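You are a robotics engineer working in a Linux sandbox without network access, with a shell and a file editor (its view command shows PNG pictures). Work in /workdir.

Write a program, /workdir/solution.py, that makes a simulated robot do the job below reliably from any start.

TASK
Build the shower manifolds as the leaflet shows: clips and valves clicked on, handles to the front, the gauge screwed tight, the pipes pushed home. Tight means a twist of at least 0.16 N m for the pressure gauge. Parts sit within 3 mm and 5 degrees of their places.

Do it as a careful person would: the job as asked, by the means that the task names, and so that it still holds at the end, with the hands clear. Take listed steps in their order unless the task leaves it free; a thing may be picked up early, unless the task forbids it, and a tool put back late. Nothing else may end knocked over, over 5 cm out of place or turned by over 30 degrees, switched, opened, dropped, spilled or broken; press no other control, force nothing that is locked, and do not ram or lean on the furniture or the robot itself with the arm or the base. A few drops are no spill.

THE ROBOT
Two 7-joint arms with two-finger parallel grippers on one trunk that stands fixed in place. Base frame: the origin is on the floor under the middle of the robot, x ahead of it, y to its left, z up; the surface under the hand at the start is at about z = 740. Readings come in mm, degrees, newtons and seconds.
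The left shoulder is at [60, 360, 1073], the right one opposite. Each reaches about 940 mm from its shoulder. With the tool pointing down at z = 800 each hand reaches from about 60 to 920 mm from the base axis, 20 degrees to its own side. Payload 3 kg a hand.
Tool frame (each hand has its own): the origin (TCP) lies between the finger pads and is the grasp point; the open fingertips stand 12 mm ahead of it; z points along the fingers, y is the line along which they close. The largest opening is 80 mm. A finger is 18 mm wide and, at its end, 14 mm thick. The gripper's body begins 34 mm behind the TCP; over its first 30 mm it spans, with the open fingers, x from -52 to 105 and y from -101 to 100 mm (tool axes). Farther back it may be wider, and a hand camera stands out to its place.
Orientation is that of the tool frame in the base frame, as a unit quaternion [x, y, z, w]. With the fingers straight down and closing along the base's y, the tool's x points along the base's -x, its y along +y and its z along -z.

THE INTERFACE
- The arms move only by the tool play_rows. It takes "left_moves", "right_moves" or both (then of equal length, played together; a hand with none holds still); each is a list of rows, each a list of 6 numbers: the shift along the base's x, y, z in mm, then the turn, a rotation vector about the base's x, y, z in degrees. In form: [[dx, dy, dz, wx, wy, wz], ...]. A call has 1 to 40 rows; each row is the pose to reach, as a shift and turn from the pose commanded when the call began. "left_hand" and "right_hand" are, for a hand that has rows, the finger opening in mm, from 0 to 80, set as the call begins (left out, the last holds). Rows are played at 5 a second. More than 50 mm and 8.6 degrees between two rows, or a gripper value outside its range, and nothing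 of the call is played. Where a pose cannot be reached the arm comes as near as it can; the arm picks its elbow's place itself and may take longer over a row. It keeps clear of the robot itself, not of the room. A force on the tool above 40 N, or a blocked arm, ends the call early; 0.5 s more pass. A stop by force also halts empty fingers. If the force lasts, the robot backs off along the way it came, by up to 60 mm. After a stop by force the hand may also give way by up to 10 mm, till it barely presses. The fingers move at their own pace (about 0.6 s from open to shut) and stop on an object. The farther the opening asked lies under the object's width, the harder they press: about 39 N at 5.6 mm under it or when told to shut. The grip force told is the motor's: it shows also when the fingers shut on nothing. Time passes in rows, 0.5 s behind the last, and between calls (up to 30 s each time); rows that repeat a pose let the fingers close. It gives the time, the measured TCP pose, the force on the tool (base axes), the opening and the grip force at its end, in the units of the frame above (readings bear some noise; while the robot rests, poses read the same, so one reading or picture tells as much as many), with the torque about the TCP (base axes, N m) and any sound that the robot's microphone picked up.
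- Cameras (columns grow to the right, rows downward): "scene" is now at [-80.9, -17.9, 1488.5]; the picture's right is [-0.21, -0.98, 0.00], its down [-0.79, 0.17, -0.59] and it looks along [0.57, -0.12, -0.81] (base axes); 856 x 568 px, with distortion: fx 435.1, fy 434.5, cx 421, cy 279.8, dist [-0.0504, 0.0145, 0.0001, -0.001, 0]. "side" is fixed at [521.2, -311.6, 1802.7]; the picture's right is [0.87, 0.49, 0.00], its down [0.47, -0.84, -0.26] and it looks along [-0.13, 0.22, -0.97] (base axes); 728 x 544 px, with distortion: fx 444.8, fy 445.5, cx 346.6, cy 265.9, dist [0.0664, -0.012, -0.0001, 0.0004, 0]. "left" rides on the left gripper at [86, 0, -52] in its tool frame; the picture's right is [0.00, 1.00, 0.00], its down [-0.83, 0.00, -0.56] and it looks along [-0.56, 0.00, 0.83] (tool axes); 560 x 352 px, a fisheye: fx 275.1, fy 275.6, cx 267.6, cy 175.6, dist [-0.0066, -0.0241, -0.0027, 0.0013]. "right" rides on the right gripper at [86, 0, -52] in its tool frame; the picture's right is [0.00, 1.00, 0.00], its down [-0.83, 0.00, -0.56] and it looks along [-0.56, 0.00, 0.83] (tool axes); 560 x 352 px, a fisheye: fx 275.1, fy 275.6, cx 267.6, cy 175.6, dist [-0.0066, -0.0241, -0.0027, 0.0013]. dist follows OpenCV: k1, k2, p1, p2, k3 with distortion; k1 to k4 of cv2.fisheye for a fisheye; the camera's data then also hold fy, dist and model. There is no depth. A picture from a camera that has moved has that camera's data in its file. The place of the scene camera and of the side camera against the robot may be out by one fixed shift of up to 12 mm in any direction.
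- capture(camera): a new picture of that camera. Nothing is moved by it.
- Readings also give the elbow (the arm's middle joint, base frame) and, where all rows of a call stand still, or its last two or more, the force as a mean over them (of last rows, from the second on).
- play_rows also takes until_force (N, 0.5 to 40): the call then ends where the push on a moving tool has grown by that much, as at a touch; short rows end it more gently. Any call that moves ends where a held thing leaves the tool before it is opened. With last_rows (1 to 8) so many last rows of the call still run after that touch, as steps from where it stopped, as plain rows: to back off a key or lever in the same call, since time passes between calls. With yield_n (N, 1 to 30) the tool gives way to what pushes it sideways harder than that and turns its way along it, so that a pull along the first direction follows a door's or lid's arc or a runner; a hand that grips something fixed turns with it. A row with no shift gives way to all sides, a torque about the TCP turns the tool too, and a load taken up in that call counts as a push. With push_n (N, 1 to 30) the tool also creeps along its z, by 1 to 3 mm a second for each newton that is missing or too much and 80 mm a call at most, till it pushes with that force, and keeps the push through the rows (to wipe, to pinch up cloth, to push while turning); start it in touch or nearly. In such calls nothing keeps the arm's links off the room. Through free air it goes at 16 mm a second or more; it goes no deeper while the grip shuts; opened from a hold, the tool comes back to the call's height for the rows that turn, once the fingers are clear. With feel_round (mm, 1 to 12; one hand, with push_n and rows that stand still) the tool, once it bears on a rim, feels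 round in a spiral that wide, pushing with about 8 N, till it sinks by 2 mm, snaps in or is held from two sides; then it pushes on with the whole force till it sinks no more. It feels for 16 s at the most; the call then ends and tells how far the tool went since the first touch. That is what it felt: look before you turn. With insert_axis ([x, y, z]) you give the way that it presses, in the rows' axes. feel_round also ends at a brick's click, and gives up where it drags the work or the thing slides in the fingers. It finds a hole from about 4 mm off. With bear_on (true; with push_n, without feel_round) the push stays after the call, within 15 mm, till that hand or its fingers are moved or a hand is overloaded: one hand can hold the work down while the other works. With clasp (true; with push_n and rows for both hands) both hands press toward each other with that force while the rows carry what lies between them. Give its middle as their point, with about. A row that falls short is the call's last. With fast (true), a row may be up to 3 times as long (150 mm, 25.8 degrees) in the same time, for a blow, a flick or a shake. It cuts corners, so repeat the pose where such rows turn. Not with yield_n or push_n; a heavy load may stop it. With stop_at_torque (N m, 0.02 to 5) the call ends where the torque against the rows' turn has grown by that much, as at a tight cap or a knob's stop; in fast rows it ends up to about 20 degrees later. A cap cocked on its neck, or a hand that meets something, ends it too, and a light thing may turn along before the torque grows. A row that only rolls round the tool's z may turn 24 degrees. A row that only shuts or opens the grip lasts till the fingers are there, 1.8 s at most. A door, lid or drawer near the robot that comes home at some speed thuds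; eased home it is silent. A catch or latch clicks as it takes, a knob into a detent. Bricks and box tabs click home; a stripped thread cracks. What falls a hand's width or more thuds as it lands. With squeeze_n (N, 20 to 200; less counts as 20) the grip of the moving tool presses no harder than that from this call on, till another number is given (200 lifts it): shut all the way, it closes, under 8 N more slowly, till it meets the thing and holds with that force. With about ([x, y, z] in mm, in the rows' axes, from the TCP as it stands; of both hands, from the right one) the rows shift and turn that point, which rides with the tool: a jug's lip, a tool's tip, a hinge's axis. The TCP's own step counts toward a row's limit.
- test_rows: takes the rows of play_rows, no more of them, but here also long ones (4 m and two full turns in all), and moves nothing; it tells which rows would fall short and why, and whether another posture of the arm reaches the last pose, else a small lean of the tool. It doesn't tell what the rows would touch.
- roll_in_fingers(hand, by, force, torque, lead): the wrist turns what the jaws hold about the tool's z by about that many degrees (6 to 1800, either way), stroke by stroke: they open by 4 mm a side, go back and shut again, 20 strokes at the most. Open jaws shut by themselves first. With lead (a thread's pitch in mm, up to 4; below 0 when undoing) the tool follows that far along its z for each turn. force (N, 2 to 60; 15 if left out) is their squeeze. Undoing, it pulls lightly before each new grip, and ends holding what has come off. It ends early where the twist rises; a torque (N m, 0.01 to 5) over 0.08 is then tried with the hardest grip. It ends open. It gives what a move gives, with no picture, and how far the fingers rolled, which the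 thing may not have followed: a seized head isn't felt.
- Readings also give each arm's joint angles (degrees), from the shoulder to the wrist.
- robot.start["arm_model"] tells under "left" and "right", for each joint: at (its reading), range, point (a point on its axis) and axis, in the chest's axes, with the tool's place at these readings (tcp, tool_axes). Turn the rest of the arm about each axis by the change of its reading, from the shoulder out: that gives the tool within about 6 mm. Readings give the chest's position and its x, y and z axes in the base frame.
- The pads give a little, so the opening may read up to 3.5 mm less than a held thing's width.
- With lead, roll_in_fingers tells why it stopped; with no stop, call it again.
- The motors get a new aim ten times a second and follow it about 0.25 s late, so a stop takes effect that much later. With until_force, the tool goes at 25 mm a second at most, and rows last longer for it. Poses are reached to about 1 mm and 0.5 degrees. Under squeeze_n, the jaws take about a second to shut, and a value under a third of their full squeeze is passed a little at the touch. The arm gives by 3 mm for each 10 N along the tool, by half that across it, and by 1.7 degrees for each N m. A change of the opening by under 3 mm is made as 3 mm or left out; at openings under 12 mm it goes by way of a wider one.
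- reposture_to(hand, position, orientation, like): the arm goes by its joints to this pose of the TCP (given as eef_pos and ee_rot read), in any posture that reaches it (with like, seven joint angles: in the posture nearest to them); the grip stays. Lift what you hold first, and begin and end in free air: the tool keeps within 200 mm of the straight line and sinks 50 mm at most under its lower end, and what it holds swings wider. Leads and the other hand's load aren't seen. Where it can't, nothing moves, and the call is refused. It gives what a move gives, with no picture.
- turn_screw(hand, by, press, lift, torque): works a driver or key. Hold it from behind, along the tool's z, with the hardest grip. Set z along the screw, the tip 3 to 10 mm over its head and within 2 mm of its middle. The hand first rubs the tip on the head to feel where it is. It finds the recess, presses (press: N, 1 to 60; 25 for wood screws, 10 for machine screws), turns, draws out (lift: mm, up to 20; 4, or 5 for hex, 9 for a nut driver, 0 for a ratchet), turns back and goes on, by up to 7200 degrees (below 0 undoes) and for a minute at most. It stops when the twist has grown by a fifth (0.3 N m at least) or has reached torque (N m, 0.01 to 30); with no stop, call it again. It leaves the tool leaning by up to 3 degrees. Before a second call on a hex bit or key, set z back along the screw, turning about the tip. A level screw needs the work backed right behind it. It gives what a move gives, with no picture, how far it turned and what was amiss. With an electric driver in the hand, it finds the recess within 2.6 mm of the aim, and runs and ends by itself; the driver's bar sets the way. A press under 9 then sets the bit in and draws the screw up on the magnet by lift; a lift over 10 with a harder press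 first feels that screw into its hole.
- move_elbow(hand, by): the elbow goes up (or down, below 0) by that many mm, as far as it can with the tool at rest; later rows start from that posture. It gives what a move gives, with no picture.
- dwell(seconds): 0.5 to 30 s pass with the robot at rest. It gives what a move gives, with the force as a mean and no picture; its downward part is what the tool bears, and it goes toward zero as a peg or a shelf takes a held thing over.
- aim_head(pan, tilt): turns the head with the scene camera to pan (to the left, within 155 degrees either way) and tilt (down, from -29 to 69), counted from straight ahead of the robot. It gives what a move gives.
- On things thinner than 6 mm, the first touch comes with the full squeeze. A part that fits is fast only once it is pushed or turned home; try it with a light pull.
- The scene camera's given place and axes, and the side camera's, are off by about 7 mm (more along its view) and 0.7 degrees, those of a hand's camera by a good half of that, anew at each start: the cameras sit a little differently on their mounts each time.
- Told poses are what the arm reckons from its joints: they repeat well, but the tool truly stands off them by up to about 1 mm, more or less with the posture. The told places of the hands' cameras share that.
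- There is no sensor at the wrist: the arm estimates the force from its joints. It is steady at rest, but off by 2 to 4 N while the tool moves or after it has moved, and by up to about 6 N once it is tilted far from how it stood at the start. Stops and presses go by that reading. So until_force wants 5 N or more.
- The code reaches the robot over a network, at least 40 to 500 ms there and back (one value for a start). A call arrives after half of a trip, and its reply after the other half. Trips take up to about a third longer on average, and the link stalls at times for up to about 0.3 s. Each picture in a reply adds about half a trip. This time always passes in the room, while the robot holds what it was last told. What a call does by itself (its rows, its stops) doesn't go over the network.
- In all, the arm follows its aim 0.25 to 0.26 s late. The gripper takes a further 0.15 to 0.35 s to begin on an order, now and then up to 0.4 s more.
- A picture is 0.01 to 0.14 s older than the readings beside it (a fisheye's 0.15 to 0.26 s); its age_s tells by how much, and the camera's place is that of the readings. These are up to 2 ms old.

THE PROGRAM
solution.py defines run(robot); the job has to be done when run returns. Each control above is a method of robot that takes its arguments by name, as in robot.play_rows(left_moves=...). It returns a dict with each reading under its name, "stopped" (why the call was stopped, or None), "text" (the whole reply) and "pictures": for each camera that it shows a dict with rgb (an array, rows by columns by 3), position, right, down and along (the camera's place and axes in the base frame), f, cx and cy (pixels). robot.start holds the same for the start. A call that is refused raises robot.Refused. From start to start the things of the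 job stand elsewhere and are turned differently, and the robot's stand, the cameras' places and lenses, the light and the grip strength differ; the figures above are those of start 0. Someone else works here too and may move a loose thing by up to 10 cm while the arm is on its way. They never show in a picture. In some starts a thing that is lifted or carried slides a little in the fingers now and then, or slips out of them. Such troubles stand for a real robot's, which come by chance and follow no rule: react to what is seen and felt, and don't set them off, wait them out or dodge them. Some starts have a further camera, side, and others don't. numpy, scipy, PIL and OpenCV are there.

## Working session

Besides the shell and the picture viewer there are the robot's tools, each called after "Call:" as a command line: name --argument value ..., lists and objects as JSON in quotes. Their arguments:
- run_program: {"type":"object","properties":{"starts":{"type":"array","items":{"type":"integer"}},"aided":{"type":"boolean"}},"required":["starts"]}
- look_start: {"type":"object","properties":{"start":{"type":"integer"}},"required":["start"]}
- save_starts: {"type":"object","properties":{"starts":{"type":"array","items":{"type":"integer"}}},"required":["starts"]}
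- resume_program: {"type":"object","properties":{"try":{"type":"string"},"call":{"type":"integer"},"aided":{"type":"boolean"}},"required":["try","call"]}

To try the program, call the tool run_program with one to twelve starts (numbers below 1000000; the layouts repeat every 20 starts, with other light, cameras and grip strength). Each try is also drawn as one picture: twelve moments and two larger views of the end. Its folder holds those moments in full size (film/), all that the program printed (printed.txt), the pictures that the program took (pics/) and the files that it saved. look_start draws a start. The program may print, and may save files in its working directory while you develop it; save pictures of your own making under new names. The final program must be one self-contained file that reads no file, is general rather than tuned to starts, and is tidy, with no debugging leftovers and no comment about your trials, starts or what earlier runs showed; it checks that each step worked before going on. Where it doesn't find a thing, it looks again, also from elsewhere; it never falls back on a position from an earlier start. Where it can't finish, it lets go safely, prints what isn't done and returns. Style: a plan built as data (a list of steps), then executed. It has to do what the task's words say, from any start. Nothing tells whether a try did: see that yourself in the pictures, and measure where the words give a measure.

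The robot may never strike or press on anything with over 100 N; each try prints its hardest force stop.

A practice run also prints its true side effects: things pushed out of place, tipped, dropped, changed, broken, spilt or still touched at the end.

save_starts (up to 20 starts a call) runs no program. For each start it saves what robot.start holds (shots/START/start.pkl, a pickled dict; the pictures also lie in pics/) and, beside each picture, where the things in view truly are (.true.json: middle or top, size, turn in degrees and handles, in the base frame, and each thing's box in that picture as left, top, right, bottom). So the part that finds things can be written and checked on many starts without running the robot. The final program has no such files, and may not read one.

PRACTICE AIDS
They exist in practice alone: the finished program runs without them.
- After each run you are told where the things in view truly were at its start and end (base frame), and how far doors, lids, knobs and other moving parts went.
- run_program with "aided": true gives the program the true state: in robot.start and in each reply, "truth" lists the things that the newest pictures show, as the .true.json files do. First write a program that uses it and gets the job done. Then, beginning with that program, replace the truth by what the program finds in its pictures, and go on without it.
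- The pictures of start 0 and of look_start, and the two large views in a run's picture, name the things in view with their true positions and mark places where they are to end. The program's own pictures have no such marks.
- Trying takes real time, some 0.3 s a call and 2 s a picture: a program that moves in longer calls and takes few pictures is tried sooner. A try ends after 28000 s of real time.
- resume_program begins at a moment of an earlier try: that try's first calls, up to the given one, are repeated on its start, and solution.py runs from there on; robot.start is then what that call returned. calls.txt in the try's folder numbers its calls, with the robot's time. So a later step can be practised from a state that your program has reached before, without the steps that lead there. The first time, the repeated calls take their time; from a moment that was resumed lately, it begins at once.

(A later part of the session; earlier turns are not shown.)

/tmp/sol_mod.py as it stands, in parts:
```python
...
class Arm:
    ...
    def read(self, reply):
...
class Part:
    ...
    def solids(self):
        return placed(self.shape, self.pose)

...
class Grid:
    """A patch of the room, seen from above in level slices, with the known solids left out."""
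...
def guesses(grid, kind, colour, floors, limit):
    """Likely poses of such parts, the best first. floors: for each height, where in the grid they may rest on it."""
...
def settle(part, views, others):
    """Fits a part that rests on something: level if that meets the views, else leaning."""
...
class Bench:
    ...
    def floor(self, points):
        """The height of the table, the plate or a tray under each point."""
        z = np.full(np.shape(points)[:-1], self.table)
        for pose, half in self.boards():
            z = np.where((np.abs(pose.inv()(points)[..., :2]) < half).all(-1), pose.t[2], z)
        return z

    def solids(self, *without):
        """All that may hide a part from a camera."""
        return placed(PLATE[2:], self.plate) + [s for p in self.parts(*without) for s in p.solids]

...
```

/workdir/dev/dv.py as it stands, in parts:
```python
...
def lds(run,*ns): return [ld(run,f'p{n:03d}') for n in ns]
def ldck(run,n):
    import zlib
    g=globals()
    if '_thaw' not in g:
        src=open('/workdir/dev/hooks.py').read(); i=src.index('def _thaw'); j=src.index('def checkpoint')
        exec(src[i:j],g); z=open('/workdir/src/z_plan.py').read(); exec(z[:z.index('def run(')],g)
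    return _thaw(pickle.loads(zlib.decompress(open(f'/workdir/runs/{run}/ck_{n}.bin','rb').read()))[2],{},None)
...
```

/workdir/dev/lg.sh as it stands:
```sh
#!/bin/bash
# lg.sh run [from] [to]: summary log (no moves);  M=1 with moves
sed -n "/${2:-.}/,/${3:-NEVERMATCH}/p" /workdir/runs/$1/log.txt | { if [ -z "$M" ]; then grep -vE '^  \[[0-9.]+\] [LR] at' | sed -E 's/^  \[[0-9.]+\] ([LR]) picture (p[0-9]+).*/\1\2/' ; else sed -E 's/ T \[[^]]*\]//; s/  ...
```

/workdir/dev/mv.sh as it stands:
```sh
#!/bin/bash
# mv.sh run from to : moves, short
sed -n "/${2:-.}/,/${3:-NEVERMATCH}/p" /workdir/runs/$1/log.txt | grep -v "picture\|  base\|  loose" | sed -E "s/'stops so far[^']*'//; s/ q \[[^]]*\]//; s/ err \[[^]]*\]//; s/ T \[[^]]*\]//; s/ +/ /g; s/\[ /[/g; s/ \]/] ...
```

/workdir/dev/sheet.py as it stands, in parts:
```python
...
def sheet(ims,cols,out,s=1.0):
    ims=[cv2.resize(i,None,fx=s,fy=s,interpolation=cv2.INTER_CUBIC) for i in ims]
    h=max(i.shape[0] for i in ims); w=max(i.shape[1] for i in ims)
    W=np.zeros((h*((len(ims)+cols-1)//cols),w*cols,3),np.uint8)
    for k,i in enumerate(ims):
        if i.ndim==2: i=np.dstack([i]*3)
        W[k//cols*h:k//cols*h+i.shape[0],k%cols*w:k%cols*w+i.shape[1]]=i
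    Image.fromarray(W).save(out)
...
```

Call:
run_program --starts '[203,205,207,208,210,215,216,217,218,219]' --aided true

```text
start 203: the program ran to its end; ended at 684 s after 383 calls; force stops 0; side effects: none; picture: runs/024_start203/film.png
truly, at the start (base frame, mm): hot manifold middle [434.0, 238.0, 785.0], turned 0.0 degrees; red pipe tail middle [538.0, -410.0, 797.0], turned -89.0 degrees; red pipe tail middle [539.0, -485.0, 797.0], turned -89.0 degrees; cold manifold middle [434.0, 157.0, 785.0], turned 0.0 degrees; blue pipe tail middle [463.0, -411.0, 797.0], turned -89.0 degrees; blue pipe tail middle [464.0, -486.0, 797.0], turned -89.0 degrees; blue pipe tail middle [465.0, -561.0, 797.0], turned -89.0 degrees; red push-fit valve middle [380.0, -411.0, 784.0], turned -89.0 degrees; red push-fit valve middle [381.0, -486.0, 784.0], turned -89.0 degrees; blue push-fit valve middle [300.0, -412.0, 784.0], turned -89.0 degrees; blue push-fit valve middle [284.0, -463.0, 763.0], turned 124.0 degrees; blue push-fit valve middle [302.0, -562.0, 784.0], turned -89.0 degrees; saddle clip middle [320.0, 80.0, 767.0], turned -90.0 degrees; saddle clip middle [388.0, 67.0, 760.0], turned 117.0 degrees; saddle clip middle [480.0, 80.0, 767.0], turned -90.0 degrees; saddle clip middle [560.0, 80.0, 767.0], turned -90.0 degrees
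truly, at the end (base frame, mm): hot manifold middle [505.0, -140.0, 784.0], turned -90.0 degrees; red pipe tail middle [505.0, -106.0, 876.0], turned -88.0 degrees; red pipe tail middle [505.0, -162.0, 876.0], turned -90.0 degrees; cold manifold middle [395.0, -141.0, 784.0], turned -90.0 degrees; blue pipe tail middle [395.0, -107.0, 876.0], turned -89.0 degrees; blue pipe tail middle [396.0, -216.0, 876.0], turned -89.0 degrees; blue pipe tail middle [396.0, -163.0, 876.0], turned -90.0 degrees; red push-fit valve middle [497.0, -161.0, 821.0], turned -90.0 degrees; red push-fit valve middle [497.0, -106.0, 821.0], turned -90.0 degrees; blue push-fit valve middle [388.0, -161.0, 821.0], turned -93.0 degrees; blue push-fit valve middle [388.0, -217.0, 821.0], turned -89.0 degrees; blue push-fit valve middle [388.0, -107.0, 821.0], turned -90.0 degrees; saddle clip middle [505.0, -68.0, 777.0], turned -90.0 degrees; saddle clip middle [505.0, -252.0, 777.0], turned 90.0 degrees; saddle clip middle [395.0, -68.0, 777.0], turned -90.0 degrees; saddle clip middle [395.0, -252.0, 777.0], turned -90.0 degrees

start 205: the program ran to its end; ended at 817 s after 403 calls; force stops 0; side effects: none; picture: runs/024_start205/film.png
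truly, at the start (base frame, mm): hot manifold middle [534.0, 388.0, 785.0], turned 0.0 degrees; red pipe tail middle [634.0, -236.0, 797.0], turned -89.0 degrees; red pipe tail middle [635.0, -311.0, 797.0], turned -89.0 degrees; cold manifold middle [534.0, 307.0, 785.0], turned 0.0 degrees; blue pipe tail middle [559.0, -237.0, 797.0], turned -89.0 degrees; blue pipe tail middle [560.0, -312.0, 797.0], turned -89.0 degrees; blue pipe tail middle [561.0, -387.0, 797.0], turned -89.0 degrees; red push-fit valve middle [476.0, -237.0, 784.0], turned -89.0 degrees; red push-fit valve middle [477.0, -312.0, 784.0], turned -89.0 degrees; blue push-fit valve middle [396.0, -238.0, 784.0], turned -89.0 degrees; blue push-fit valve middle [397.0, -313.0, 784.0], turned -89.0 degrees; blue push-fit valve middle [389.0, -429.0, 759.0], turned -90.0 degrees; saddle clip middle [424.0, 215.0, 760.0], turned -169.0 degrees; saddle clip middle [500.0, 230.0, 767.0], turned -90.0 degrees; saddle clip middle [580.0, 230.0, 767.0], turned -90.0 degrees; saddle clip middle [675.0, 217.0, 760.0], turned 144.0 degrees
truly, at the end (base frame, mm): hot manifold middle [605.0, 10.0, 784.0], turned -90.0 degrees; red pipe tail middle [606.0, -10.0, 876.0], turned -89.0 degrees; red pipe tail middle [606.0, 44.0, 876.0], turned -89.0 degrees; cold manifold middle [495.0, 10.0, 784.0], turned -90.0 degrees; blue pipe tail middle [496.0, 45.0, 876.0], turned -90.0 degrees; blue pipe tail middle [495.0, -67.0, 876.0], turned -89.0 degrees; blue pipe tail middle [496.0, -11.0, 876.0], turned -90.0 degrees; red push-fit valve middle [597.0, 44.0, 821.0], turned -91.0 degrees; red push-fit valve middle [597.0, -11.0, 821.0], turned -89.0 degrees; blue push-fit valve middle [487.0, 44.0, 821.0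], turned -90.0 degrees; blue push-fit valve middle [487.0, -11.0, 821.0], turned -91.0 degrees; blue push-fit valve middle [488.0, -66.0, 821.0], turned -89.0 degrees; saddle clip middle [495.0, -102.0, 777.0], turned 90.0 degrees; saddle clip middle [605.0, 82.0, 777.0], turned -91.0 degrees; saddle clip middle [495.0, 82.0, 777.0], turned -90.0 degrees; saddle clip middle [605.0, -102.0, 777.0], turned 91.0 degrees

start 207: the program ran to its end; ended at 777 s after 450 calls; force stops 1, the hardest at 40 N; side effects: none; picture: runs/024_start207/film.png
truly, at the start (base frame, mm): hot manifold middle [445.0, 280.0, 785.0], turned 0.0 degrees; red pipe tail middle [534.0, -383.0, 797.0], turned -89.0 degrees; red pipe tail middle [535.0, -458.0, 797.0], turned -89.0 degrees; cold manifold middle [445.0, 199.0, 785.0], turned 0.0 degrees; blue pipe tail middle [459.0, -384.0, 797.0], turned -89.0 degrees; blue pipe tail middle [460.0, -459.0, 797.0], turned -89.0 degrees; blue pipe tail middle [461.0, -534.0, 797.0], turned -89.0 degrees; red push-fit valve middle [376.0, -386.0, 784.0], turned -89.0 degrees; red push-fit valve middle [386.0, -487.0, 764.0], turned 86.0 degrees; blue push-fit valve middle [325.0, -411.0, 763.0], turned -57.0 degrees; blue push-fit valve middle [297.0, -462.0, 784.0], turned -89.0 degrees; blue push-fit valve middle [299.0, -537.0, 784.0], turned -89.0 degrees; saddle clip middle [350.0, 132.0, 760.0], turned -113.0 degrees; saddle clip middle [426.0, 117.0, 760.0], turned -10.0 degrees; saddle clip middle [489.0, 140.0, 760.0], turned -173.0 degrees; saddle clip middle [571.0, 122.0, 767.0], turned -90.0 degrees
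truly, at the end (base frame, mm): hot manifold middle [505.0, -89.0, 784.0], turned -90.0 degrees; red pipe tail middle [505.0, -110.0, 876.0], turned -89.0 degrees; red pipe tail middle [505.0, -55.0, 876.0], turned -88.0 degrees; cold manifold middle [395.0, -91.0, 784.0], turned -90.0 degrees; blue pipe tail middle [395.0, -112.0, 876.0], turned -89.0 degrees; blue pipe tail middle [396.0, -167.0, 876.0], turned -89.0 degrees; blue pipe tail middle [395.0, -57.0, 876.0], turned -89.0 degrees; red push-fit valve middle [497.0, -55.0, 821.0], turned -90.0 degrees; red push-fit valve middle [497.0, -110.0, 821.0], turned -89.0 degrees; blue push-fit valve middle [388.0, -167.0, 821.0], turned -89.0 degrees; blue push-fit valve middle [387.0, -112.0, 821.0], turned -89.0 degrees; blue push-fit valve middle [387.0, -57.0, 821.0], turned -90.0 degrees; saddle clip middle [395.0, -18.0, 777.0], turned 90.0 degrees; saddle clip middle [395.0, -202.0, 777.0], turned 90.0 degrees; saddle clip middle [505.0, -18.0, 777.0], turned 90.0 degrees; saddle clip middle [505.0, -202.0, 777.0], turned 90.0 degrees
not sure: something popped, and no clip has clicked again
gauge: the fingers met something on their way to the gauge

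start 208: the program ran to its end; ended at 751 s after 403 calls; force stops 0; side effects: none; picture: runs/024_start208/film.png
truly, at the start (base frame, mm): hot manifold middle [470.0, 430.0, 785.0], turned 1.0 degrees; red pipe tail middle [603.0, -220.0, 797.0], turned -95.0 degrees; red pipe tail middle [597.0, -295.0, 797.0], turned -95.0 degrees; cold manifold middle [472.0, 349.0, 785.0], turned 1.0 degrees; blue pipe tail middle [529.0, -214.0, 797.0], turned -95.0 degrees; blue pipe tail middle [522.0, -289.0, 797.0], turned -95.0 degrees; blue pipe tail middle [516.0, -363.0, 797.0], turned -95.0 degrees; red push-fit valve middle [446.0, -207.0, 784.0], turned -95.0 degrees; red push-fit valve middle [440.0, -282.0, 784.0], turned -95.0 degrees; blue push-fit valve middle [366.0, -200.0, 784.0], turned -95.0 degrees; blue push-fit valve middle [341.0, -265.0, 763.0], turned 157.0 degrees; blue push-fit valve middle [354.0, -350.0, 784.0], turned -95.0 degrees; saddle clip middle [360.0, 270.0, 767.0], turned -89.0 degrees; saddle clip middle [440.0, 272.0, 767.0], turned -89.0 degrees; saddle clip middle [516.0, 291.0, 760.0], turned 57.0 degrees; saddle clip middle [600.0, 275.0, 767.0], turned -89.0 degrees
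truly, at the end (base frame, mm): hot manifold middle [555.0, 60.0, 784.0], turned -90.0 degrees; red pipe tail middle [555.0, 38.0, 876.0], turned -91.0 degrees; red pipe tail middle [556.0, 94.0, 876.0], turned -95.0 degrees; cold manifold middle [445.0, 61.0, 784.0], turned -90.0 degrees; blue pipe tail middle [446.0, -16.0, 876.0], turned -92.0 degrees; blue pipe tail middle [445.0, 40.0, 876.0], turned -94.0 degrees; blue pipe tail middle [446.0, 95.0, 876.0], turned -93.0 degrees; red push-fit valve middle [547.0, 39.0, 821.0], turned -91.0 degrees; red push-fit valve middle [547.0, 94.0, 821.0], turned -91.0 degrees; blue push-fit valve middle [437.0, 95.0, 821.0], turned -90.0 degrees; blue push-fit valve middle [437.0, -15.0, 821.0], turned -88.0 degrees; blue push-fit valve middle [437.0, 40.0, 821.0], turned -90.0 degrees; saddle clip middle [445.0, -52.0, 777.0], turned -90.0 degrees; saddle clip middle [445.0, 132.0, 777.0], turned -90.0 degrees; saddle clip middle [555.0, -52.0, 777.0], turned 90.0 degrees; saddle clip middle [555.0, 132.0, 777.0], turned -90.0 degrees

start 210: the program ran to its end; ended at 664 s after 356 calls; force stops 0; side effects: none; picture: runs/024_start210/film.png
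truly, at the start (base frame, mm): hot manifold middle [544.0, 229.0, 785.0], turned 1.0 degrees; red pipe tail middle [646.0, -423.0, 797.0], turned -93.0 degrees; red pipe tail middle [642.0, -498.0, 797.0], turned -93.0 degrees; cold manifold middle [546.0, 148.0, 785.0], turned 1.0 degrees; blue pipe tail middle [571.0, -420.0, 797.0], turned -93.0 degrees; blue pipe tail middle [568.0, -495.0, 797.0], turned -93.0 degrees; blue pipe tail middle [564.0, -570.0, 797.0], turned -93.0 degrees; red push-fit valve middle [488.0, -416.0, 784.0], turned -93.0 degrees; red push-fit valve middle [485.0, -491.0, 784.0], turned -93.0 degrees; blue push-fit valve middle [408.0, -412.0, 784.0], turned -93.0 degrees; blue push-fit valve middle [405.0, -487.0, 784.0], turned -93.0 degrees; blue push-fit valve middle [402.0, -562.0, 784.0], turned -93.0 degrees; saddle clip middle [433.0, 69.0, 767.0], turned -89.0 degrees; saddle clip middle [513.0, 71.0, 767.0], turned -89.0 degrees; saddle clip middle [593.0, 72.0, 767.0], turned -89.0 degrees; saddle clip middle [673.0, 74.0, 767.0], turned -89.0 degrees
truly, at the end (base frame, mm): hot manifold middle [604.0, -140.0, 784.0], turned -90.0 degrees; red pipe tail middle [605.0, -107.0, 876.0], turned -92.0 degrees; red pipe tail middle [604.0, -161.0, 876.0], turned -91.0 degrees; cold manifold middle [495.0, -139.0, 784.0], turned -90.0 degrees; blue pipe tail middle [495.0, -161.0, 876.0], turned -93.0 degrees; blue pipe tail middle [496.0, -216.0, 876.0], turned -92.0 degrees; blue pipe tail middle [495.0, -105.0, 876.0], turned -92.0 degrees; red push-fit valve middle [596.0, -106.0, 821.0], turned -90.0 degrees; red push-fit valve middle [596.0, -162.0, 821.0], turned -89.0 degrees; blue push-fit valve middle [487.0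, -215.0, 821.0], turned -91.0 degrees; blue push-fit valve middle [487.0, -160.0, 821.0], turned -91.0 degrees; blue push-fit valve middle [487.0, -105.0, 821.0], turned -91.0 degrees; saddle clip middle [495.0, -68.0, 777.0], turned -90.0 degrees; saddle clip middle [495.0, -252.0, 777.0], turned -90.0 degrees; saddle clip middle [605.0, -68.0, 777.0], turned -90.0 degrees; saddle clip middle [605.0, -252.0, 777.0], turned -89.0 degrees

start 215: the program ran to its end; ended at 683 s after 377 calls; force stops 1, the hardest at 40 N; side effects: none; picture: runs/024_start215/film.png
truly, at the start (base frame, mm): hot manifold middle [531.0, 328.0, 785.0], turned -2.0 degrees; red pipe tail middle [649.0, -305.0, 797.0], turned -88.0 degrees; red pipe tail middle [652.0, -380.0, 797.0], turned -88.0 degrees; cold manifold middle [528.0, 247.0, 785.0], turned -2.0 degrees; blue pipe tail middle [574.0, -308.0, 797.0], turned -88.0 degrees; blue pipe tail middle [577.0, -383.0, 797.0], turned -88.0 degrees; blue pipe tail middle [579.0, -458.0, 797.0], turned -88.0 degrees; red push-fit valve middle [491.0, -311.0, 784.0], turned -88.0 degrees; red push-fit valve middle [494.0, -386.0, 784.0], turned -88.0 degrees; blue push-fit valve middle [411.0, -314.0, 784.0], turned -88.0 degrees; blue push-fit valve middle [424.0, -415.0, 764.0], turned 107.0 degrees; blue push-fit valve middle [417.0, -464.0, 784.0], turned -88.0 degrees; saddle clip middle [428.0, 166.0, 760.0], turned 18.0 degrees; saddle clip middle [490.0, 172.0, 767.0], turned -92.0 degrees; saddle clip middle [570.0, 168.0, 767.0], turned -92.0 degrees; saddle clip middle [635.0, 165.0, 760.0], turned 69.0 degrees
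truly, at the end (base frame, mm): hot manifold middle [605.0, -40.0, 784.0], turned -90.0 degrees; red pipe tail middle [605.0, -62.0, 876.0], turned -88.0 degrees; red pipe tail middle [605.0, -6.0, 876.0], turned -88.0 degrees; cold manifold middle [495.0, -39.0, 784.0], turned -90.0 degrees; blue pipe tail middle [495.0, -5.0, 876.0], turned -88.0 degrees; blue pipe tail middle [496.0, -116.0, 876.0], turned -88.0 degrees; blue pipe tail middle [496.0, -60.0, 876.0], turned -89.0 degrees; red push-fit valve middle [597.0, -6.0, 821.0], turned -91.0 degrees; red push-fit valve middle [597.0, -61.0, 821.0], turned -89.0 degrees; blue push-fit valve middle [487.0, -60.0, 821.0], turned -91.0 degrees; blue push-fit valve middle [487.0, -115.0, 821.0], turned -89.0 degrees; blue push-fit valve middle [487.0, -5.0, 821.0], turned -91.0 degrees; saddle clip middle [605.0, 32.0, 777.0], turned 90.0 degrees; saddle clip middle [495.0, -152.0, 777.0], turned -90.0 degrees; saddle clip middle [495.0, 32.0, 777.0], turned -90.0 degrees; saddle clip middle [605.0, -152.0, 777.0], turned 89.0 degrees

start 216: the program ran to its end; ended at 682 s after 369 calls; force stops 0; side effects: none; picture: runs/024_start216/film.png
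truly, at the start (base frame, mm): hot manifold middle [477.0, 334.0, 785.0], turned -1.0 degrees; red pipe tail middle [598.0, -334.0, 797.0], turned -90.0 degrees; red pipe tail middle [599.0, -409.0, 797.0], turned -90.0 degrees; cold manifold middle [475.0, 253.0, 785.0], turned -1.0 degrees; blue pipe tail middle [523.0, -335.0, 797.0], turned -90.0 degrees; blue pipe tail middle [524.0, -410.0, 797.0], turned -90.0 degrees; blue pipe tail middle [524.0, -485.0, 797.0], turned -90.0 degrees; red push-fit valve middle [440.0, -335.0, 784.0], turned -90.0 degrees; red push-fit valve middle [441.0, -410.0, 784.0], turned -90.0 degrees; blue push-fit valve middle [360.0, -336.0, 784.0], turned -90.0 degrees; blue push-fit valve middle [361.0, -411.0, 784.0], turned -90.0 degrees; blue push-fit valve middle [362.0, -486.0, 784.0], turned -90.0 degrees; saddle clip middle [360.0, 178.0, 767.0], turned -91.0 degrees; saddle clip middle [440.0, 177.0, 767.0], turned -91.0 degrees; saddle clip middle [503.0, 169.0, 760.0], turned 54.0 degrees; saddle clip middle [600.0, 174.0, 767.0], turned -91.0 degrees
truly, at the end (base frame, mm): hot manifold middle [555.0, -40.0, 784.0], turned -90.0 degrees; red pipe tail middle [556.0, -62.0, 876.0], turned -90.0 degrees; red pipe tail middle [555.0, -7.0, 876.0], turned -90.0 degrees; cold manifold middle [445.0, -40.0, 784.0], turned -90.0 degrees; blue pipe tail middle [447.0, -116.0, 876.0], turned -90.0 degrees; blue pipe tail middle [446.0, -6.0, 876.0], turned -89.0 degrees; blue pipe tail middle [445.0, -62.0, 876.0], turned -90.0 degrees; red push-fit valve middle [547.0, -6.0, 821.0], turned -91.0 degrees; red push-fit valve middle [548.0, -61.0, 821.0], turned -90.0 degrees; blue push-fit valve middle [438.0, -116.0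, 821.0], turned -90.0 degrees; blue push-fit valve middle [438.0, -61.0, 821.0], turned -89.0 degrees; blue push-fit valve middle [438.0, -6.0, 821.0], turned -90.0 degrees; saddle clip middle [555.0, 32.0, 777.0], turned -90.0 degrees; saddle clip middle [445.0, -152.0, 777.0], turned -90.0 degrees; saddle clip middle [555.0, -152.0, 777.0], turned 90.0 degrees; saddle clip middle [445.0, 32.0, 777.0], turned -90.0 degrees

start 217: the program ran to its end; ended at 147 s after 119 calls; force stops 0; side effects: none; picture: runs/024_start217/film.png
truly, at the start (base frame, mm): hot manifold middle [484.0, 283.0, 785.0], turned -2.0 degrees; red pipe tail middle [607.0, -367.0, 797.0], turned -91.0 degrees; red pipe tail middle [606.0, -442.0, 797.0], turned -91.0 degrees; cold manifold middle [481.0, 202.0, 785.0], turned -2.0 degrees; blue pipe tail middle [532.0, -366.0, 797.0], turned -91.0 degrees; blue pipe tail middle [531.0, -441.0, 797.0], turned -91.0 degrees; blue pipe tail middle [531.0, -516.0, 797.0], turned -91.0 degrees; red push-fit valve middle [450.0, -365.0, 784.0], turned -91.0 degrees; red push-fit valve middle [449.0, -440.0, 784.0], turned -91.0 degrees; blue push-fit valve middle [370.0, -364.0, 784.0], turned -91.0 degrees; blue push-fit valve middle [369.0, -473.0, 763.0], turned -118.0 degrees; blue push-fit valve middle [368.0, -514.0, 784.0], turned -91.0 degrees; saddle clip middle [365.0, 128.0, 767.0], turned -92.0 degrees; saddle clip middle [445.0, 126.0, 767.0], turned -92.0 degrees; saddle clip middle [543.0, 141.0, 760.0], turned 125.0 degrees; saddle clip middle [605.0, 121.0, 767.0], turned -92.0 degrees
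truly, at the end (base frame, mm): hot manifold middle [487.0, 336.0, 760.0], turned 1.0 degrees; red pipe tail middle [607.0, -367.0, 797.0], turned -91.0 degrees; red pipe tail middle [606.0, -442.0, 797.0], turned -91.0 degrees; cold manifold middle [489.0, 168.0, 776.0], turned 89.0 degrees; blue pipe tail middle [532.0, -366.0, 797.0], turned -91.0 degrees; blue pipe tail middle [531.0, -441.0, 797.0], turned -91.0 degrees; blue pipe tail middle [531.0, -516.0, 797.0], turned -91.0 degrees; red push-fit valve middle [450.0, -365.0, 784.0], turned -91.0 degrees; red push-fit valve middle [449.0, -440.0, 784.0], turned -91.0 degrees; blue push-fit valve middle [370.0, -364.0, 784.0], turned -91.0 degrees; blue push-fit valve middle [369.0, -473.0, 763.0], turned -118.0 degrees; blue push-fit valve middle [368.0, -514.0, 784.0], turned -91.0 degrees; saddle clip middle [365.0, 128.0, 767.0], turned -92.0 degrees; saddle clip middle [445.0, 126.0, 767.0], turned -92.0 degrees; saddle clip middle [543.0, 141.0, 760.0], turned 137.0 degrees; saddle clip middle [605.0, 121.0, 767.0], turned -92.0 degrees
hot manifold: the red manifold slipped out of the fingers
hot manifold: no hand can get at a red manifold
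hot manifold: no hand can get at a red manifold
hot manifold: no hand can get at a red manifold
hot manifold: no hand can get at a red manifold
not done: hot manifold, cold manifold, cold left clip, hot left clip, cold right clip, hot right clip, gauge, red valve 1, red valve 2, blue valve 1, blue valve 2, blue valve 3, check before the pipes, red pipe 1, red pipe 2, blue pipe 1, blue pipe 2, blue pipe 3, final check, clearing the hands

start 218: the program ran to its end; ended at 756 s after 358 calls; force stops 0; side effects: none; picture: runs/024_start218/film.png
truly, at the start (base frame, mm): hot manifold middle [430.0, 336.0, 785.0], turned 0.0 degrees; red pipe tail middle [533.0, -323.0, 797.0], turned -89.0 degrees; red pipe tail middle [534.0, -398.0, 797.0], turned -89.0 degrees; cold manifold middle [430.0, 255.0, 785.0], turned 0.0 degrees; blue pipe tail middle [458.0, -324.0, 797.0], turned -89.0 degrees; blue pipe tail middle [459.0, -399.0, 797.0], turned -89.0 degrees; blue pipe tail middle [459.0, -474.0, 797.0], turned -89.0 degrees; red push-fit valve middle [360.0, -340.0, 763.0], turned 98.0 degrees; red push-fit valve middle [376.0, -400.0, 784.0], turned -89.0 degrees; blue push-fit valve middle [295.0, -326.0, 784.0], turned -89.0 degrees; blue push-fit valve middle [296.0, -401.0, 784.0], turned -89.0 degrees; blue push-fit valve middle [297.0, -476.0, 784.0], turned -89.0 degrees; saddle clip middle [316.0, 178.0, 767.0], turned -90.0 degrees; saddle clip middle [396.0, 178.0, 767.0], turned -90.0 degrees; saddle clip middle [476.0, 179.0, 767.0], turned -90.0 degrees; saddle clip middle [556.0, 179.0, 767.0], turned -90.0 degrees
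truly, at the end (base frame, mm): hot manifold middle [505.0, -39.0, 784.0], turned -90.0 degrees; red pipe tail middle [505.0, -60.0, 876.0], turned -90.0 degrees; red pipe tail middle [505.0, -5.0, 876.0], turned -89.0 degrees; cold manifold middle [395.0, -40.0, 784.0], turned -90.0 degrees; blue pipe tail middle [395.0, -61.0, 876.0], turned -90.0 degrees; blue pipe tail middle [396.0, -118.0, 876.0], turned -89.0 degrees; blue pipe tail middle [396.0, -7.0, 876.0], turned -91.0 degrees; red push-fit valve middle [497.0, -60.0, 821.0], turned -91.0 degrees; red push-fit valve middle [497.0, -5.0, 821.0], turned -90.0 degrees; blue push-fit valve middle [388.0, -6.0, 821.0], turned -91.0 degrees; blue push-fit valve middle [388.0, -116.0, 821.0], turned -93.0 degrees; blue push-fit valve middle [388.0, -61.0, 821.0], turned -90.0 degrees; saddle clip middle [505.0, -152.0, 777.0], turned -90.0 degrees; saddle clip middle [505.0, 32.0, 777.0], turned -90.0 degrees; saddle clip middle [395.0, 32.0, 777.0], turned -90.0 degrees; saddle clip middle [395.0, -152.0, 777.0], turned -90.0 degrees

start 219: the program ran to its end; ended at 976 s after 604 calls; force stops 0; side effects: none; picture: runs/024_start219/film.png
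truly, at the start (base frame, mm): hot manifold middle [532.0, 375.0, 785.0], turned 0.0 degrees; red pipe tail middle [638.0, -255.0, 797.0], turned -89.0 degrees; red pipe tail middle [640.0, -330.0, 797.0], turned -89.0 degrees; cold manifold middle [532.0, 294.0, 785.0], turned 0.0 degrees; blue pipe tail middle [563.0, -257.0, 797.0], turned -89.0 degrees; blue pipe tail middle [565.0, -332.0, 797.0], turned -89.0 degrees; blue pipe tail middle [567.0, -407.0, 797.0], turned -89.0 degrees; red push-fit valve middle [471.0, -236.0, 763.0], turned 14.0 degrees; red push-fit valve middle [482.0, -334.0, 784.0], turned -89.0 degrees; blue push-fit valve middle [400.0, -261.0, 784.0], turned -89.0 degrees; blue push-fit valve middle [402.0, -336.0, 784.0], turned -89.0 degrees; blue push-fit valve middle [404.0, -411.0, 784.0], turned -89.0 degrees; saddle clip middle [418.0, 217.0, 767.0], turned -90.0 degrees; saddle clip middle [498.0, 217.0, 767.0], turned -90.0 degrees; saddle clip middle [578.0, 217.0, 767.0], turned -90.0 degrees; saddle clip middle [658.0, 217.0, 767.0], turned -90.0 degrees
truly, at the end (base frame, mm): hot manifold middle [605.0, 11.0, 784.0], turned -90.0 degrees; red pipe tail middle [638.0, -255.0, 797.0], turned -89.0 degrees; red pipe tail middle [640.0, -330.0, 797.0], turned -89.0 degrees; cold manifold middle [495.0, 11.0, 784.0], turned -90.0 degrees; blue pipe tail middle [563.0, -257.0, 797.0], turned -89.0 degrees; blue pipe tail middle [565.0, -331.0, 797.0], turned -85.0 degrees; blue pipe tail middle [567.0, -407.0, 797.0], turned -89.0 degrees; red push-fit valve middle [471.0, -236.0, 763.0], turned 14.0 degrees; red push-fit valve middle [482.0, -334.0, 784.0], turned -89.0 degrees; blue push-fit valve middle [400.0,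 -261.0, 784.0], turned -89.0 degrees; blue push-fit valve middle [402.0, -336.0, 784.0], turned -89.0 degrees; blue push-fit valve middle [404.0, -411.0, 784.0], turned -89.0 degrees; saddle clip middle [495.0, 82.0, 777.0], turned -90.0 degrees; saddle clip middle [495.0, -102.0, 777.0], turned -90.0 degrees; saddle clip middle [605.0, 82.0, 777.0], turned -90.0 degrees; saddle clip middle [605.0, -102.0, 777.0], turned -90.0 degrees
gauge: the gauge is not where it was
gauge: no part for the gauge is in sight
gauge: no part for the gauge is in sight
gauge: no part for the gauge is in sight
gauge: no part for the gauge is in sight
not done: gauge, red valve 1, red valve 2, blue valve 1, blue valve 2, blue valve 3, check before the pipes, red pipe 1, red pipe 2, blue pipe 1, blue pipe 2, blue pipe 3, final check, clearing the hands
```

```bash
cd /workdir; dev/lg.sh 024_start219 "## gauge" | cut -c1-140 | head -8; grep "found gauge" runs/024_start219/log.txt; cat dev/dv.py | head -40 | cut -c1-200; sed -n 1,20p dev/sheet.py | cut -c1-200
```

```text
## gauge
 way mount gauge 1 right right [484.1 -394 782.2] [606.6 -64.2 789.9] None
Rp038  pick gauge 0.07 [-2 2.6 0] [0 0 0] hold [0 0 37] [68.9 -166.3 0] 0
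!! TROUBLE gauge the gauge is not where it was
Rp039 Rp040 Rp041 Rp042 Rp043 Rp044 Rp045 Rp046 Rp047 Rp048 Rp049 Rp050 Rp051 Rp052  no viewpoint [741.7 -328.8 770.8] 250 90 25
Lp053 Lp054 Lp055 Rp056 Rp057 Rp058 Rp059 Rp060  no viewpoint [741.7 -8.8 770.8] 250 90 25
Lp061 Lp062 Lp063 Lp064 Lp065 Lp066 Rp067 Rp068 Rp069 Lp070 Lp071 Lp072 == checkpoint 9 call 260 picture 72 real 485 cpu 33
## gauge
  found gauge [ 484.1 -394.   782.2] [-0. -0.  1.] 0.99
import glob,pickle,sys,os
for _f in sorted(glob.glob('/workdir/src/[a-y]_*.py')): exec(compile(open(_f).read(),_f,'exec'))
sys.path.insert(0,'/workdir/dev')
from sheet import sheet,rd
np.set_printoptions(precision=2,suppress=True,linewidth=170)
def ld(run,name,mount=None):
    p=rd(f'/workdir/runs/{run}/{name}.pkl'); v=View(p,mount); v.tool=Pose(p['tcp'],p['R']); v.opening=p['open']; v.truth=p.get('truth'); return v
def overlay(v,solids,others=(),s=3,pose=None,crop=True,g=0.8,pad=15,size=None):
    pose=pose or v.pose
    idx,u,_,px,n,inner=outline(v,solids,list(others)+v.blockers,pose,step=2.5)
    im=(255*(v.rgb/255)**g).astype(np.uint8)
    x0,y0,x1,y1=0,0,im.shape[1],im.shape[0]
    if crop and len(px):
        x0,y0=np.maximum(px.min(0)-pad,0).astype(int); x1,y1=(px.max(0)+pad).astype(int)
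    im=im[y0:y1,x0:x1]
    if size: s=min(size/im.shape[0],size/im.shape[1])
    im=cv2.resize(im,None,fx=s,fy=s,interpolation=cv2.INTER_CUBIC)
    for q in px: cv2.circle(im,tuple((((q-[x0,y0])+0.5)*s*16-8).astype(int)),18,(0,255,0),-1,cv2.LINE_AA,4)
    return np.ascontiguousarray(im[::-1,::-1]) if v.fisheye else im
def onz(v,uv,z):
    d=v.rays(np.array(uv,float)); return v.pose.t+d*((z-v.pose.t[2])/d[...,2])[...,None]
def ortho(v,x0,x1,y0,y1,z,s=1.0):
    X,Y=np.meshgrid(np.arange(x1,x0,-1/s),np.arange(y1,y0,-1/s),indexing='ij')
    return v.sample(v.project(np.stack([X,Y,np.full_like(X,z)],-1))).astype(np.uint8)
NOM=Pose((86,0,-52),Rotation.from_matrix(np.array([[0,1,0],[-0.8268,0,-0.5625],[-0.5625,0,0.8268]]).T).as_matrix())
_ld=ld
def ld(run,name,mount=None):
    v=_ld(run,name,mount); v.read=v.tool; v.tool=v.told@NOM.inv(); return v
log=print
_ld2=ld
def ld(run,name,mount=None):
    p=rd(f'/workdir/runs/{run}/{name}.pkl')
    if mount is None and 'mount' in p: mount=Pose(*p['mount'])
    v=_ld2(run,name,mount); v.blockers=placed(hand_solids(v.opening,1.5)[:5],v.tool); v.name=name; return v
def ldbench(run):
    d=pickle.load(open(f'/workdir/runs/{run}/bench.pkl','rb')); b=Bench(Pose(*d['plate'])); b.trays={k:Pose(*p) for k,p in d['trays'].items()}; b.clutter=d['clutter']; return b
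def lds(run,*ns): return [ld(run,f'p{n:03d}') for n in ns]
def ldck(run,n):
    import zlib
    g=globals()
import sys,pickle,numpy as np,cv2
from PIL import Image
def sheet(ims,cols,out,s=1.0):
    ims=[cv2.resize(i,None,fx=s,fy=s,interpolation=cv2.INTER_CUBIC) for i in ims]
    h=max(i.shape[0] for i in ims); w=max(i.shape[1] for i in ims)
    W=np.zeros((h*((len(ims)+cols-1)//cols),w*cols,3),np.uint8)
    for k,i in enumerate(ims):
        if i.ndim==2: i=np.dstack([i]*3)
        W[k//cols*h:k//cols*h+i.shape[0],k%cols*w:k%cols*w+i.shape[1]]=i
    Image.fromarray(W).save(out)
def rd(f):
    p=pickle.load(open(f,'rb'))
    if isinstance(p,dict) and p.get('png') is not None: p['rgb']=cv2.imdecode(p['png'],1)
    return p
if __name__=='__main__':
    d,cols,s=sys.argv[1],int(sys.argv[2]),float(sys.argv[3])
    ims=[]
    for n in sys.argv[4:]:
        p=rd(f'{d}/{n}.pkl'); im=p['rgb']
        if p['model']=='fisheye': im=im[::-1,::-1]
```

```bash
cd /workdir && python3 - <<'EOF'
exec(open('/workdir/dev/dv.py').read())
vs=lds('024_start219',38,39,40,41,44,68)
sheet([np.ascontiguousarray(v.rgb.astype(np.uint8)[::-1,::-1]) for v in vs],3,'/workdir/v/a.png',0.8)
EOF
```

```text
(no output)
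```

View /workdir/v/a.png

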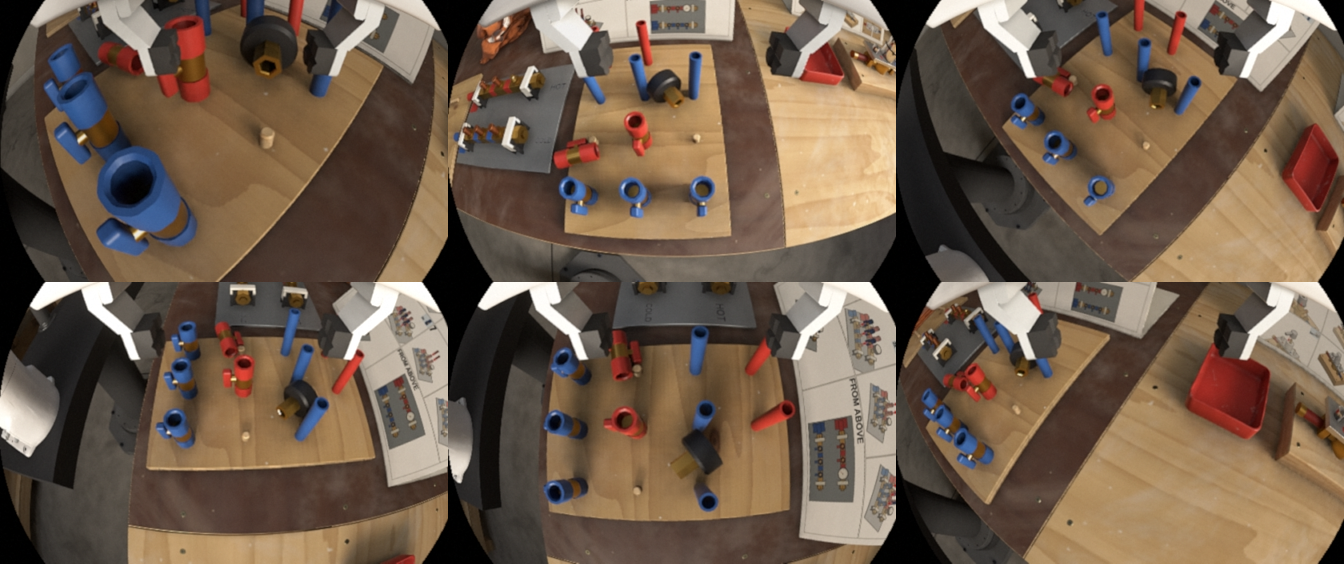

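```bash
cd /workdir && sed -n 40,70p dev/dv.py | cut -c1-220; python3 - <<'EOF'
exec(open('/workdir/dev/dv.py').read())
crew=ldck('024_start219',9); b=crew.bench
vs=lds('024_start219',39,40,41)
print([t for t in vs[0].truth if 'gauge' in t['name']])
grid=Grid(vs,(484,-394),(210,210),known=b.solids())
heights = b.floor(np.dstack([grid.xy, grid.xy[..., 0]])).round(1)
floors = [(z, ndimage.maximum_filter(heights == z, 15)) for z in np.unique(heights)]
for m,pose in guesses(grid,'gauge','black',floors,3)[:10]:
    p=Part('gauge','black',pose); m0=p.middle; r0=pose.R[:,2]; s=settle(p,vs,b.solids()); print(round(m,2),m0,r0,round(s,2),p.middle,p.pose.R[:,2])
EOF
```

```text
    g=globals()
    if '_thaw' not in g:
        src=open('/workdir/dev/hooks.py').read(); i=src.index('def _thaw'); j=src.index('def checkpoint')
        exec(src[i:j],g); z=open('/workdir/src/z_plan.py').read(); exec(z[:z.index('def run(')],g)
    return _thaw(pickle.loads(zlib.decompress(open(f'/workdir/runs/{run}/ck_{n}.bin','rb').read()))[2],{},None)
def diag(v,solids,others=(),size=560,pad=14,g=0.8):
    idx,u,_,px,n,inner=outline(v,solids,list(others)+v.blockers,v.pose)
    im=(255*(v.rgb/255)**g).astype(np.uint8)
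    if len(px)<2: return cv2.resize(im,(size,size*352//560))
    off,w=find_borders(v,px,n,inner,2)
    x0,y0=np.maximum(px.min(0)-pad,0).astype(int); x1,y1=(px.max(0)+pad).astype(int)
    im=im[y0:y1,x0:x1]; s=min(size/im.shape[0],size/im.shape[1])
    im=cv2.resize(im,None,fx=s,fy=s,interpolation=cv2.INTER_CUBIC)
    P=lambda q:tuple((((q-[x0,y0])+0.5)*s*16-8).astype(int))
    for q,nn,o,ww in zip(px,n,off,w):
        c=(255,0,0) if ww<=0.25 else (0,255,0) if abs(o)<1.1 else (255,200,0)
        cv2.circle(im,P(q),28,c,-1,cv2.LINE_AA,4); cv2.line(im,P(q),P(q+o*nn),c,1,cv2.LINE_AA,4)
    return np.ascontiguousarray(im[::-1,::-1])
[]
1.0 [ 578.  -360.   777.6] [-0.95 -0.31  0.  ] 0.48 [ 573.03 -360.74  775.04] [-0.83 -0.53  0.16]
0.88 [ 278.  -272.   765.6] [-0.99 -0.16  0.  ] 0.0 [ 277.65 -271.92  765.6 ] [-0.99 -0.16 -0.  ]
0.79 [ 620.   -208.    776.53] [-0.51  0.71  0.48] 0.15 [ 625.15 -213.89  776.44] [-0.59  0.64  0.48]
0.78 [ 484.   -208.    776.53] [-0.4   0.78  0.48] 0.09 [ 489.58 -208.81  776.52] [-0.46  0.74  0.48]
0.77 [ 290.  -342.   770.8] [0. 0. 1.] 0.03 [ 290.26 -343.28  770.79] [ 0. -0.  1.]
0.77 [ 670.   -280.    776.53] [ 0.78 -0.4   0.48] 0.07 [ 668.1  -278.49  776.49] [ 0.77 -0.42  0.48]
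0.75 [ 606.  -202.   770.8] [0. 0. 1.] 0.26 [ 601.29 -208.36  769.93] [0.02 0.02 1.  ]
0.74 [ 598.  -188.   765.6] [0. 1. 0.] 0.0 [ 599.75 -188.02  765.62] [-0.01  1.   -0.  ]
0.71 [ 290.  -288.   770.8] [0. 0. 1.] 0.23 [ 287.62 -279.31  770.91] [-0.  0.  1.]
0.53 [ 578.   -360.    768.65] [ 0. -0. -1.] 0.16 [ 580.38 -358.5   768.7 ] [ 0. -0. -1.]
```

```bash
cd /workdir && dev/mv.sh 024_start217 "## hot manifold" | sed -E 's/ F \[[^]]*\]//' | cut -c1-140 | head -22; grep -E "  found|  gone" runs/024_start217/log.txt | tail -4; python3 - <<'EOF'
exec(open('/workdir/dev/dv.py').read())
vs=lds('024_start217',20,21,22,23)
sheet([np.ascontiguousarray(v.rgb.astype(np.uint8)[::-1,::-1]) for v in vs],2,'/workdir/v/a.png',1.0)
EOF
```

```text
## hot manifold
 way mount red manifold 17 left left [504.9 280.4 772.1] [555.4 -111.7 759.6] None
 [75.9] L at [491.1 281.2 833.2] ypr [0.1 0.2 -1.6] op 37.3 g 0.0 {'left_hand': 37.0} 
 pick red manifold 0.78 [-0.2 0.1 0.2] [-0.3 -0.1 -0.2] hold [-14. 0. 19.] [0. 180. 0.] 0
 [79.4] L at [490.7 281. 779.6] ypr [0. -0.2 -1.6] op 37.3 g 0.0 {'until_force': 9} 
 [80.6] L at [490.7 281.1 779.6] ypr [0. -0.2 -1.6] op 23.9 g 38.7 {'left_hand': 0.0} 
 [82.0] L at [491. 281. 811.4] ypr [0. -0.2 -1.6] op 23.9 g 38.5 
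 [83.6] L at [500.4 223.3 857.1] ypr [0.1 -0.2 -14.9] op 0.0 g 27.5 SLIP the held thing left the tool; the commanded pose is now the measure
!! TROUBLE hot manifold the red manifold slipped out of the fingers
 [85.7] L at [464.2 223.6 969.] ypr [0.1 12. 0.2] op 79.6 g 0.0 {'left_hand': 80.0} 
 [88.3] L at [499.9 223.9 973.1] ypr [8.6 21.1 -44.9] op 79.6 g 0.1 {'left_hand': 80.0} 
 [90.8] L at [500.4 262.5 958.4] ypr [7.8 7.8 -89.8] op 79.6 g 0.1 {'left_hand': 80.0} 
 found red manifold [508.3 325.9 762.] [-0. -0.9 -0.3] 0.61
## hot manifold
 way ASIDE blue manifold 13 left left [502.8 199.2 773.] [488.8 187.2 754.3] None
 [98.0] L at [488.3 199.6 835.2] ypr [-0.3 -0.2 -1.5] op 37.1 g 0.1 {'left_hand': 37.0} 
 pick blue manifold 0.79 [-0.4 0.1 -0.1] [-0.1 -0.1 -0.2] hold [-14. 0. 19.] [0. 180. 0.] 0
 [101.5] L at [488.6 199.7 779.7] ypr [-0.3 -0.3 -1.9] op 37.1 g 0.2 {'until_force': 9} 
 [102.7] L at [488.6 199.7 779.8] ypr [-0.3 -0.3 -1.9] op 23.9 g 39.2 {'left_hand': 0.0} 
 [104.2] L at [487.8 200.5 811.8] ypr [-0.3 -0.2 -2.1] op 23.9 g 39.0 
 [108.1] L at [489.1 173.5 805.] ypr [0.3 -0.1 90.] op 23.9 g 39.0 
 grip 0.73 [0.2 -0.1 -0.2 0. -0.1 -0.3 0. 0.]
  found clip [365.9 125.9 769.3] [ 0. -0.  1.] 0.78
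  found clip [605.9 119.3 769.3] [ 0. -0.  1.] 0.78
  found blue manifold [502.8 199.2 773. ] [ 0. -0.  1.] 0.77
  found red manifold [508.3 325.9 762. ] [-0.  -0.9 -0.3] 0.61
```

View /workdir/v/a.png

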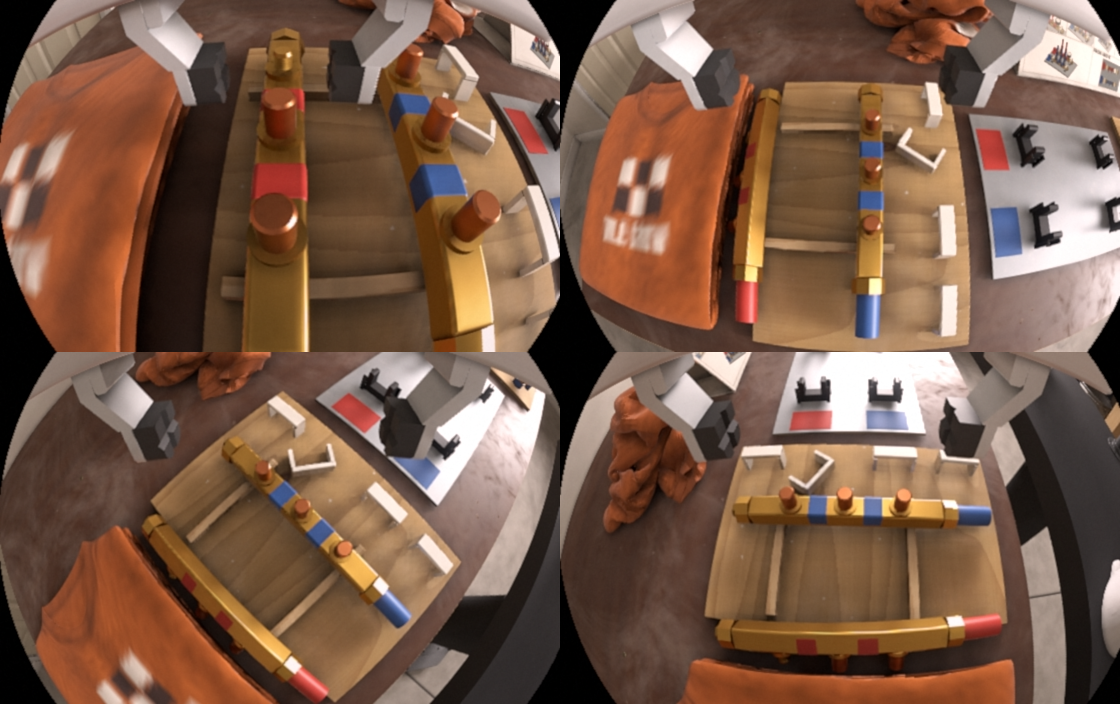

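```bash
cd /workdir && grep -B9 -A3 "heard: pop" runs/024_start207/log.txt > /tmp/x.txt; mkdir -p runs/tmp; cp /tmp/x.txt runs/tmp/log.txt; dev/mv.sh tmp | cut -c1-180; grep -A6 "^## gauge" runs/024_start207/log.txt | head -7 > runs/tmp/log.txt; dev/mv.sh tmp | cut -c1-170; for r in runs/024_*; do grep -E "firmer|felt" $r/log.txt | tr -s ' ' | tr -d '\n'; echo; done | cut -c1-260; grep -l "heard: pop" runs/024*/log.txt
```

```text
 [141.8] R at [395. -18.5 801.9] ypr [1.1 -1. 89.] F [-1.3 1. 0.6] op 50.4 g 33.8 {'until_force': 7} FORCE 
 touch 11.8
 [149.5] R at [394.5 -18.7 789.7] ypr [1.1 -1.4 89.3] F [-0.2 1.8 0.5] op 50.5 g 33.7 {'push_n': 11, 'feel_round': 3, 'insert_axis': [0, 0, -1]} it sank and bears again, 
 felt [-0.3 0.3 -0.4]
 [150.9] R at [394.5 -18.6 789.7] ypr [1. -1.5 89.3] F [3.5 4.9 -9.4] op 50.4 g 34.3 
 [151.8] R at [394.3 -19.1 796.] ypr [1.1 -1.5 89.3] F [-0.2 0.4 -0.3] op 50.5 g 34.1 ['heard: pop']
 [153.9] R at [394.3 -18.7 789.8] ypr [1. -1.4 89.3] F [-0.8 0.5 0.9] op 50.4 g 34.3 {'until_force': 22} FORCE ['heard: snap']
 pushed -0.3 2
 [155.1] R at [394.4 -18.7 789.8] ypr [1. -1.4 89.3] F [0. 0.1 0.9] op 64.4 g 0.0 {'right_hand': 64.0} 
## gauge
 way mount gauge 3 right right [387.1 -536.1 782.8] [505.1 -166. 790.] None
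 [323.9] L at [429.9 359. 991.2] ypr [-0.2 0. -0.1] F [1. -0.8 -1.7] op 64.4 g 0.1 
 [327.8] R at [387.5 -536.1 825.] ypr [0.1 -0.5 75.3] F [-1.6 1. 1.4] op 64.4 g 0.0 {'right_hand': 63.0} 
 pick gauge 0.93 [-0.2 0.8 -0.1] [0. -0. 0.] hold [0. 0. 37.] [109.6 -142.8 -0.] 0
 [329.9] R at [387.8 -535. 806.8] ypr [-0.2 -0.4 75.2] F [-0.1 0.6 2.9] op 64.4 g 0.1 {'until_force': 9} FORCE 
 firmer 0.3 firmer 20.6 felt [ 1.7 -2.1 0.4]
 felt [0.3 0.4 1.3] firmer -0.2
 felt [-0.3 0.3 -0.4]
 felt [-0.6 -0.5 1.5] firmer 0.4 firmer 0.1
 felt [-1.4 0.7 0.5] felt [-0.6 -1.3 0.4] felt [-1. 1.9 0.7] felt [0.8 0.6 6.1] felt [-0.7 0.1 6.7]
 firmer -0.2 firmer 0.1
 felt [-0.7 -1.6 -0.1] firmer 21.3 felt [ 1. -0.4 0.4]

 firmer -0.1 firmer 20.3 felt [ 1.9 -2. -0.4]

runs/024_start207/log.txt
```

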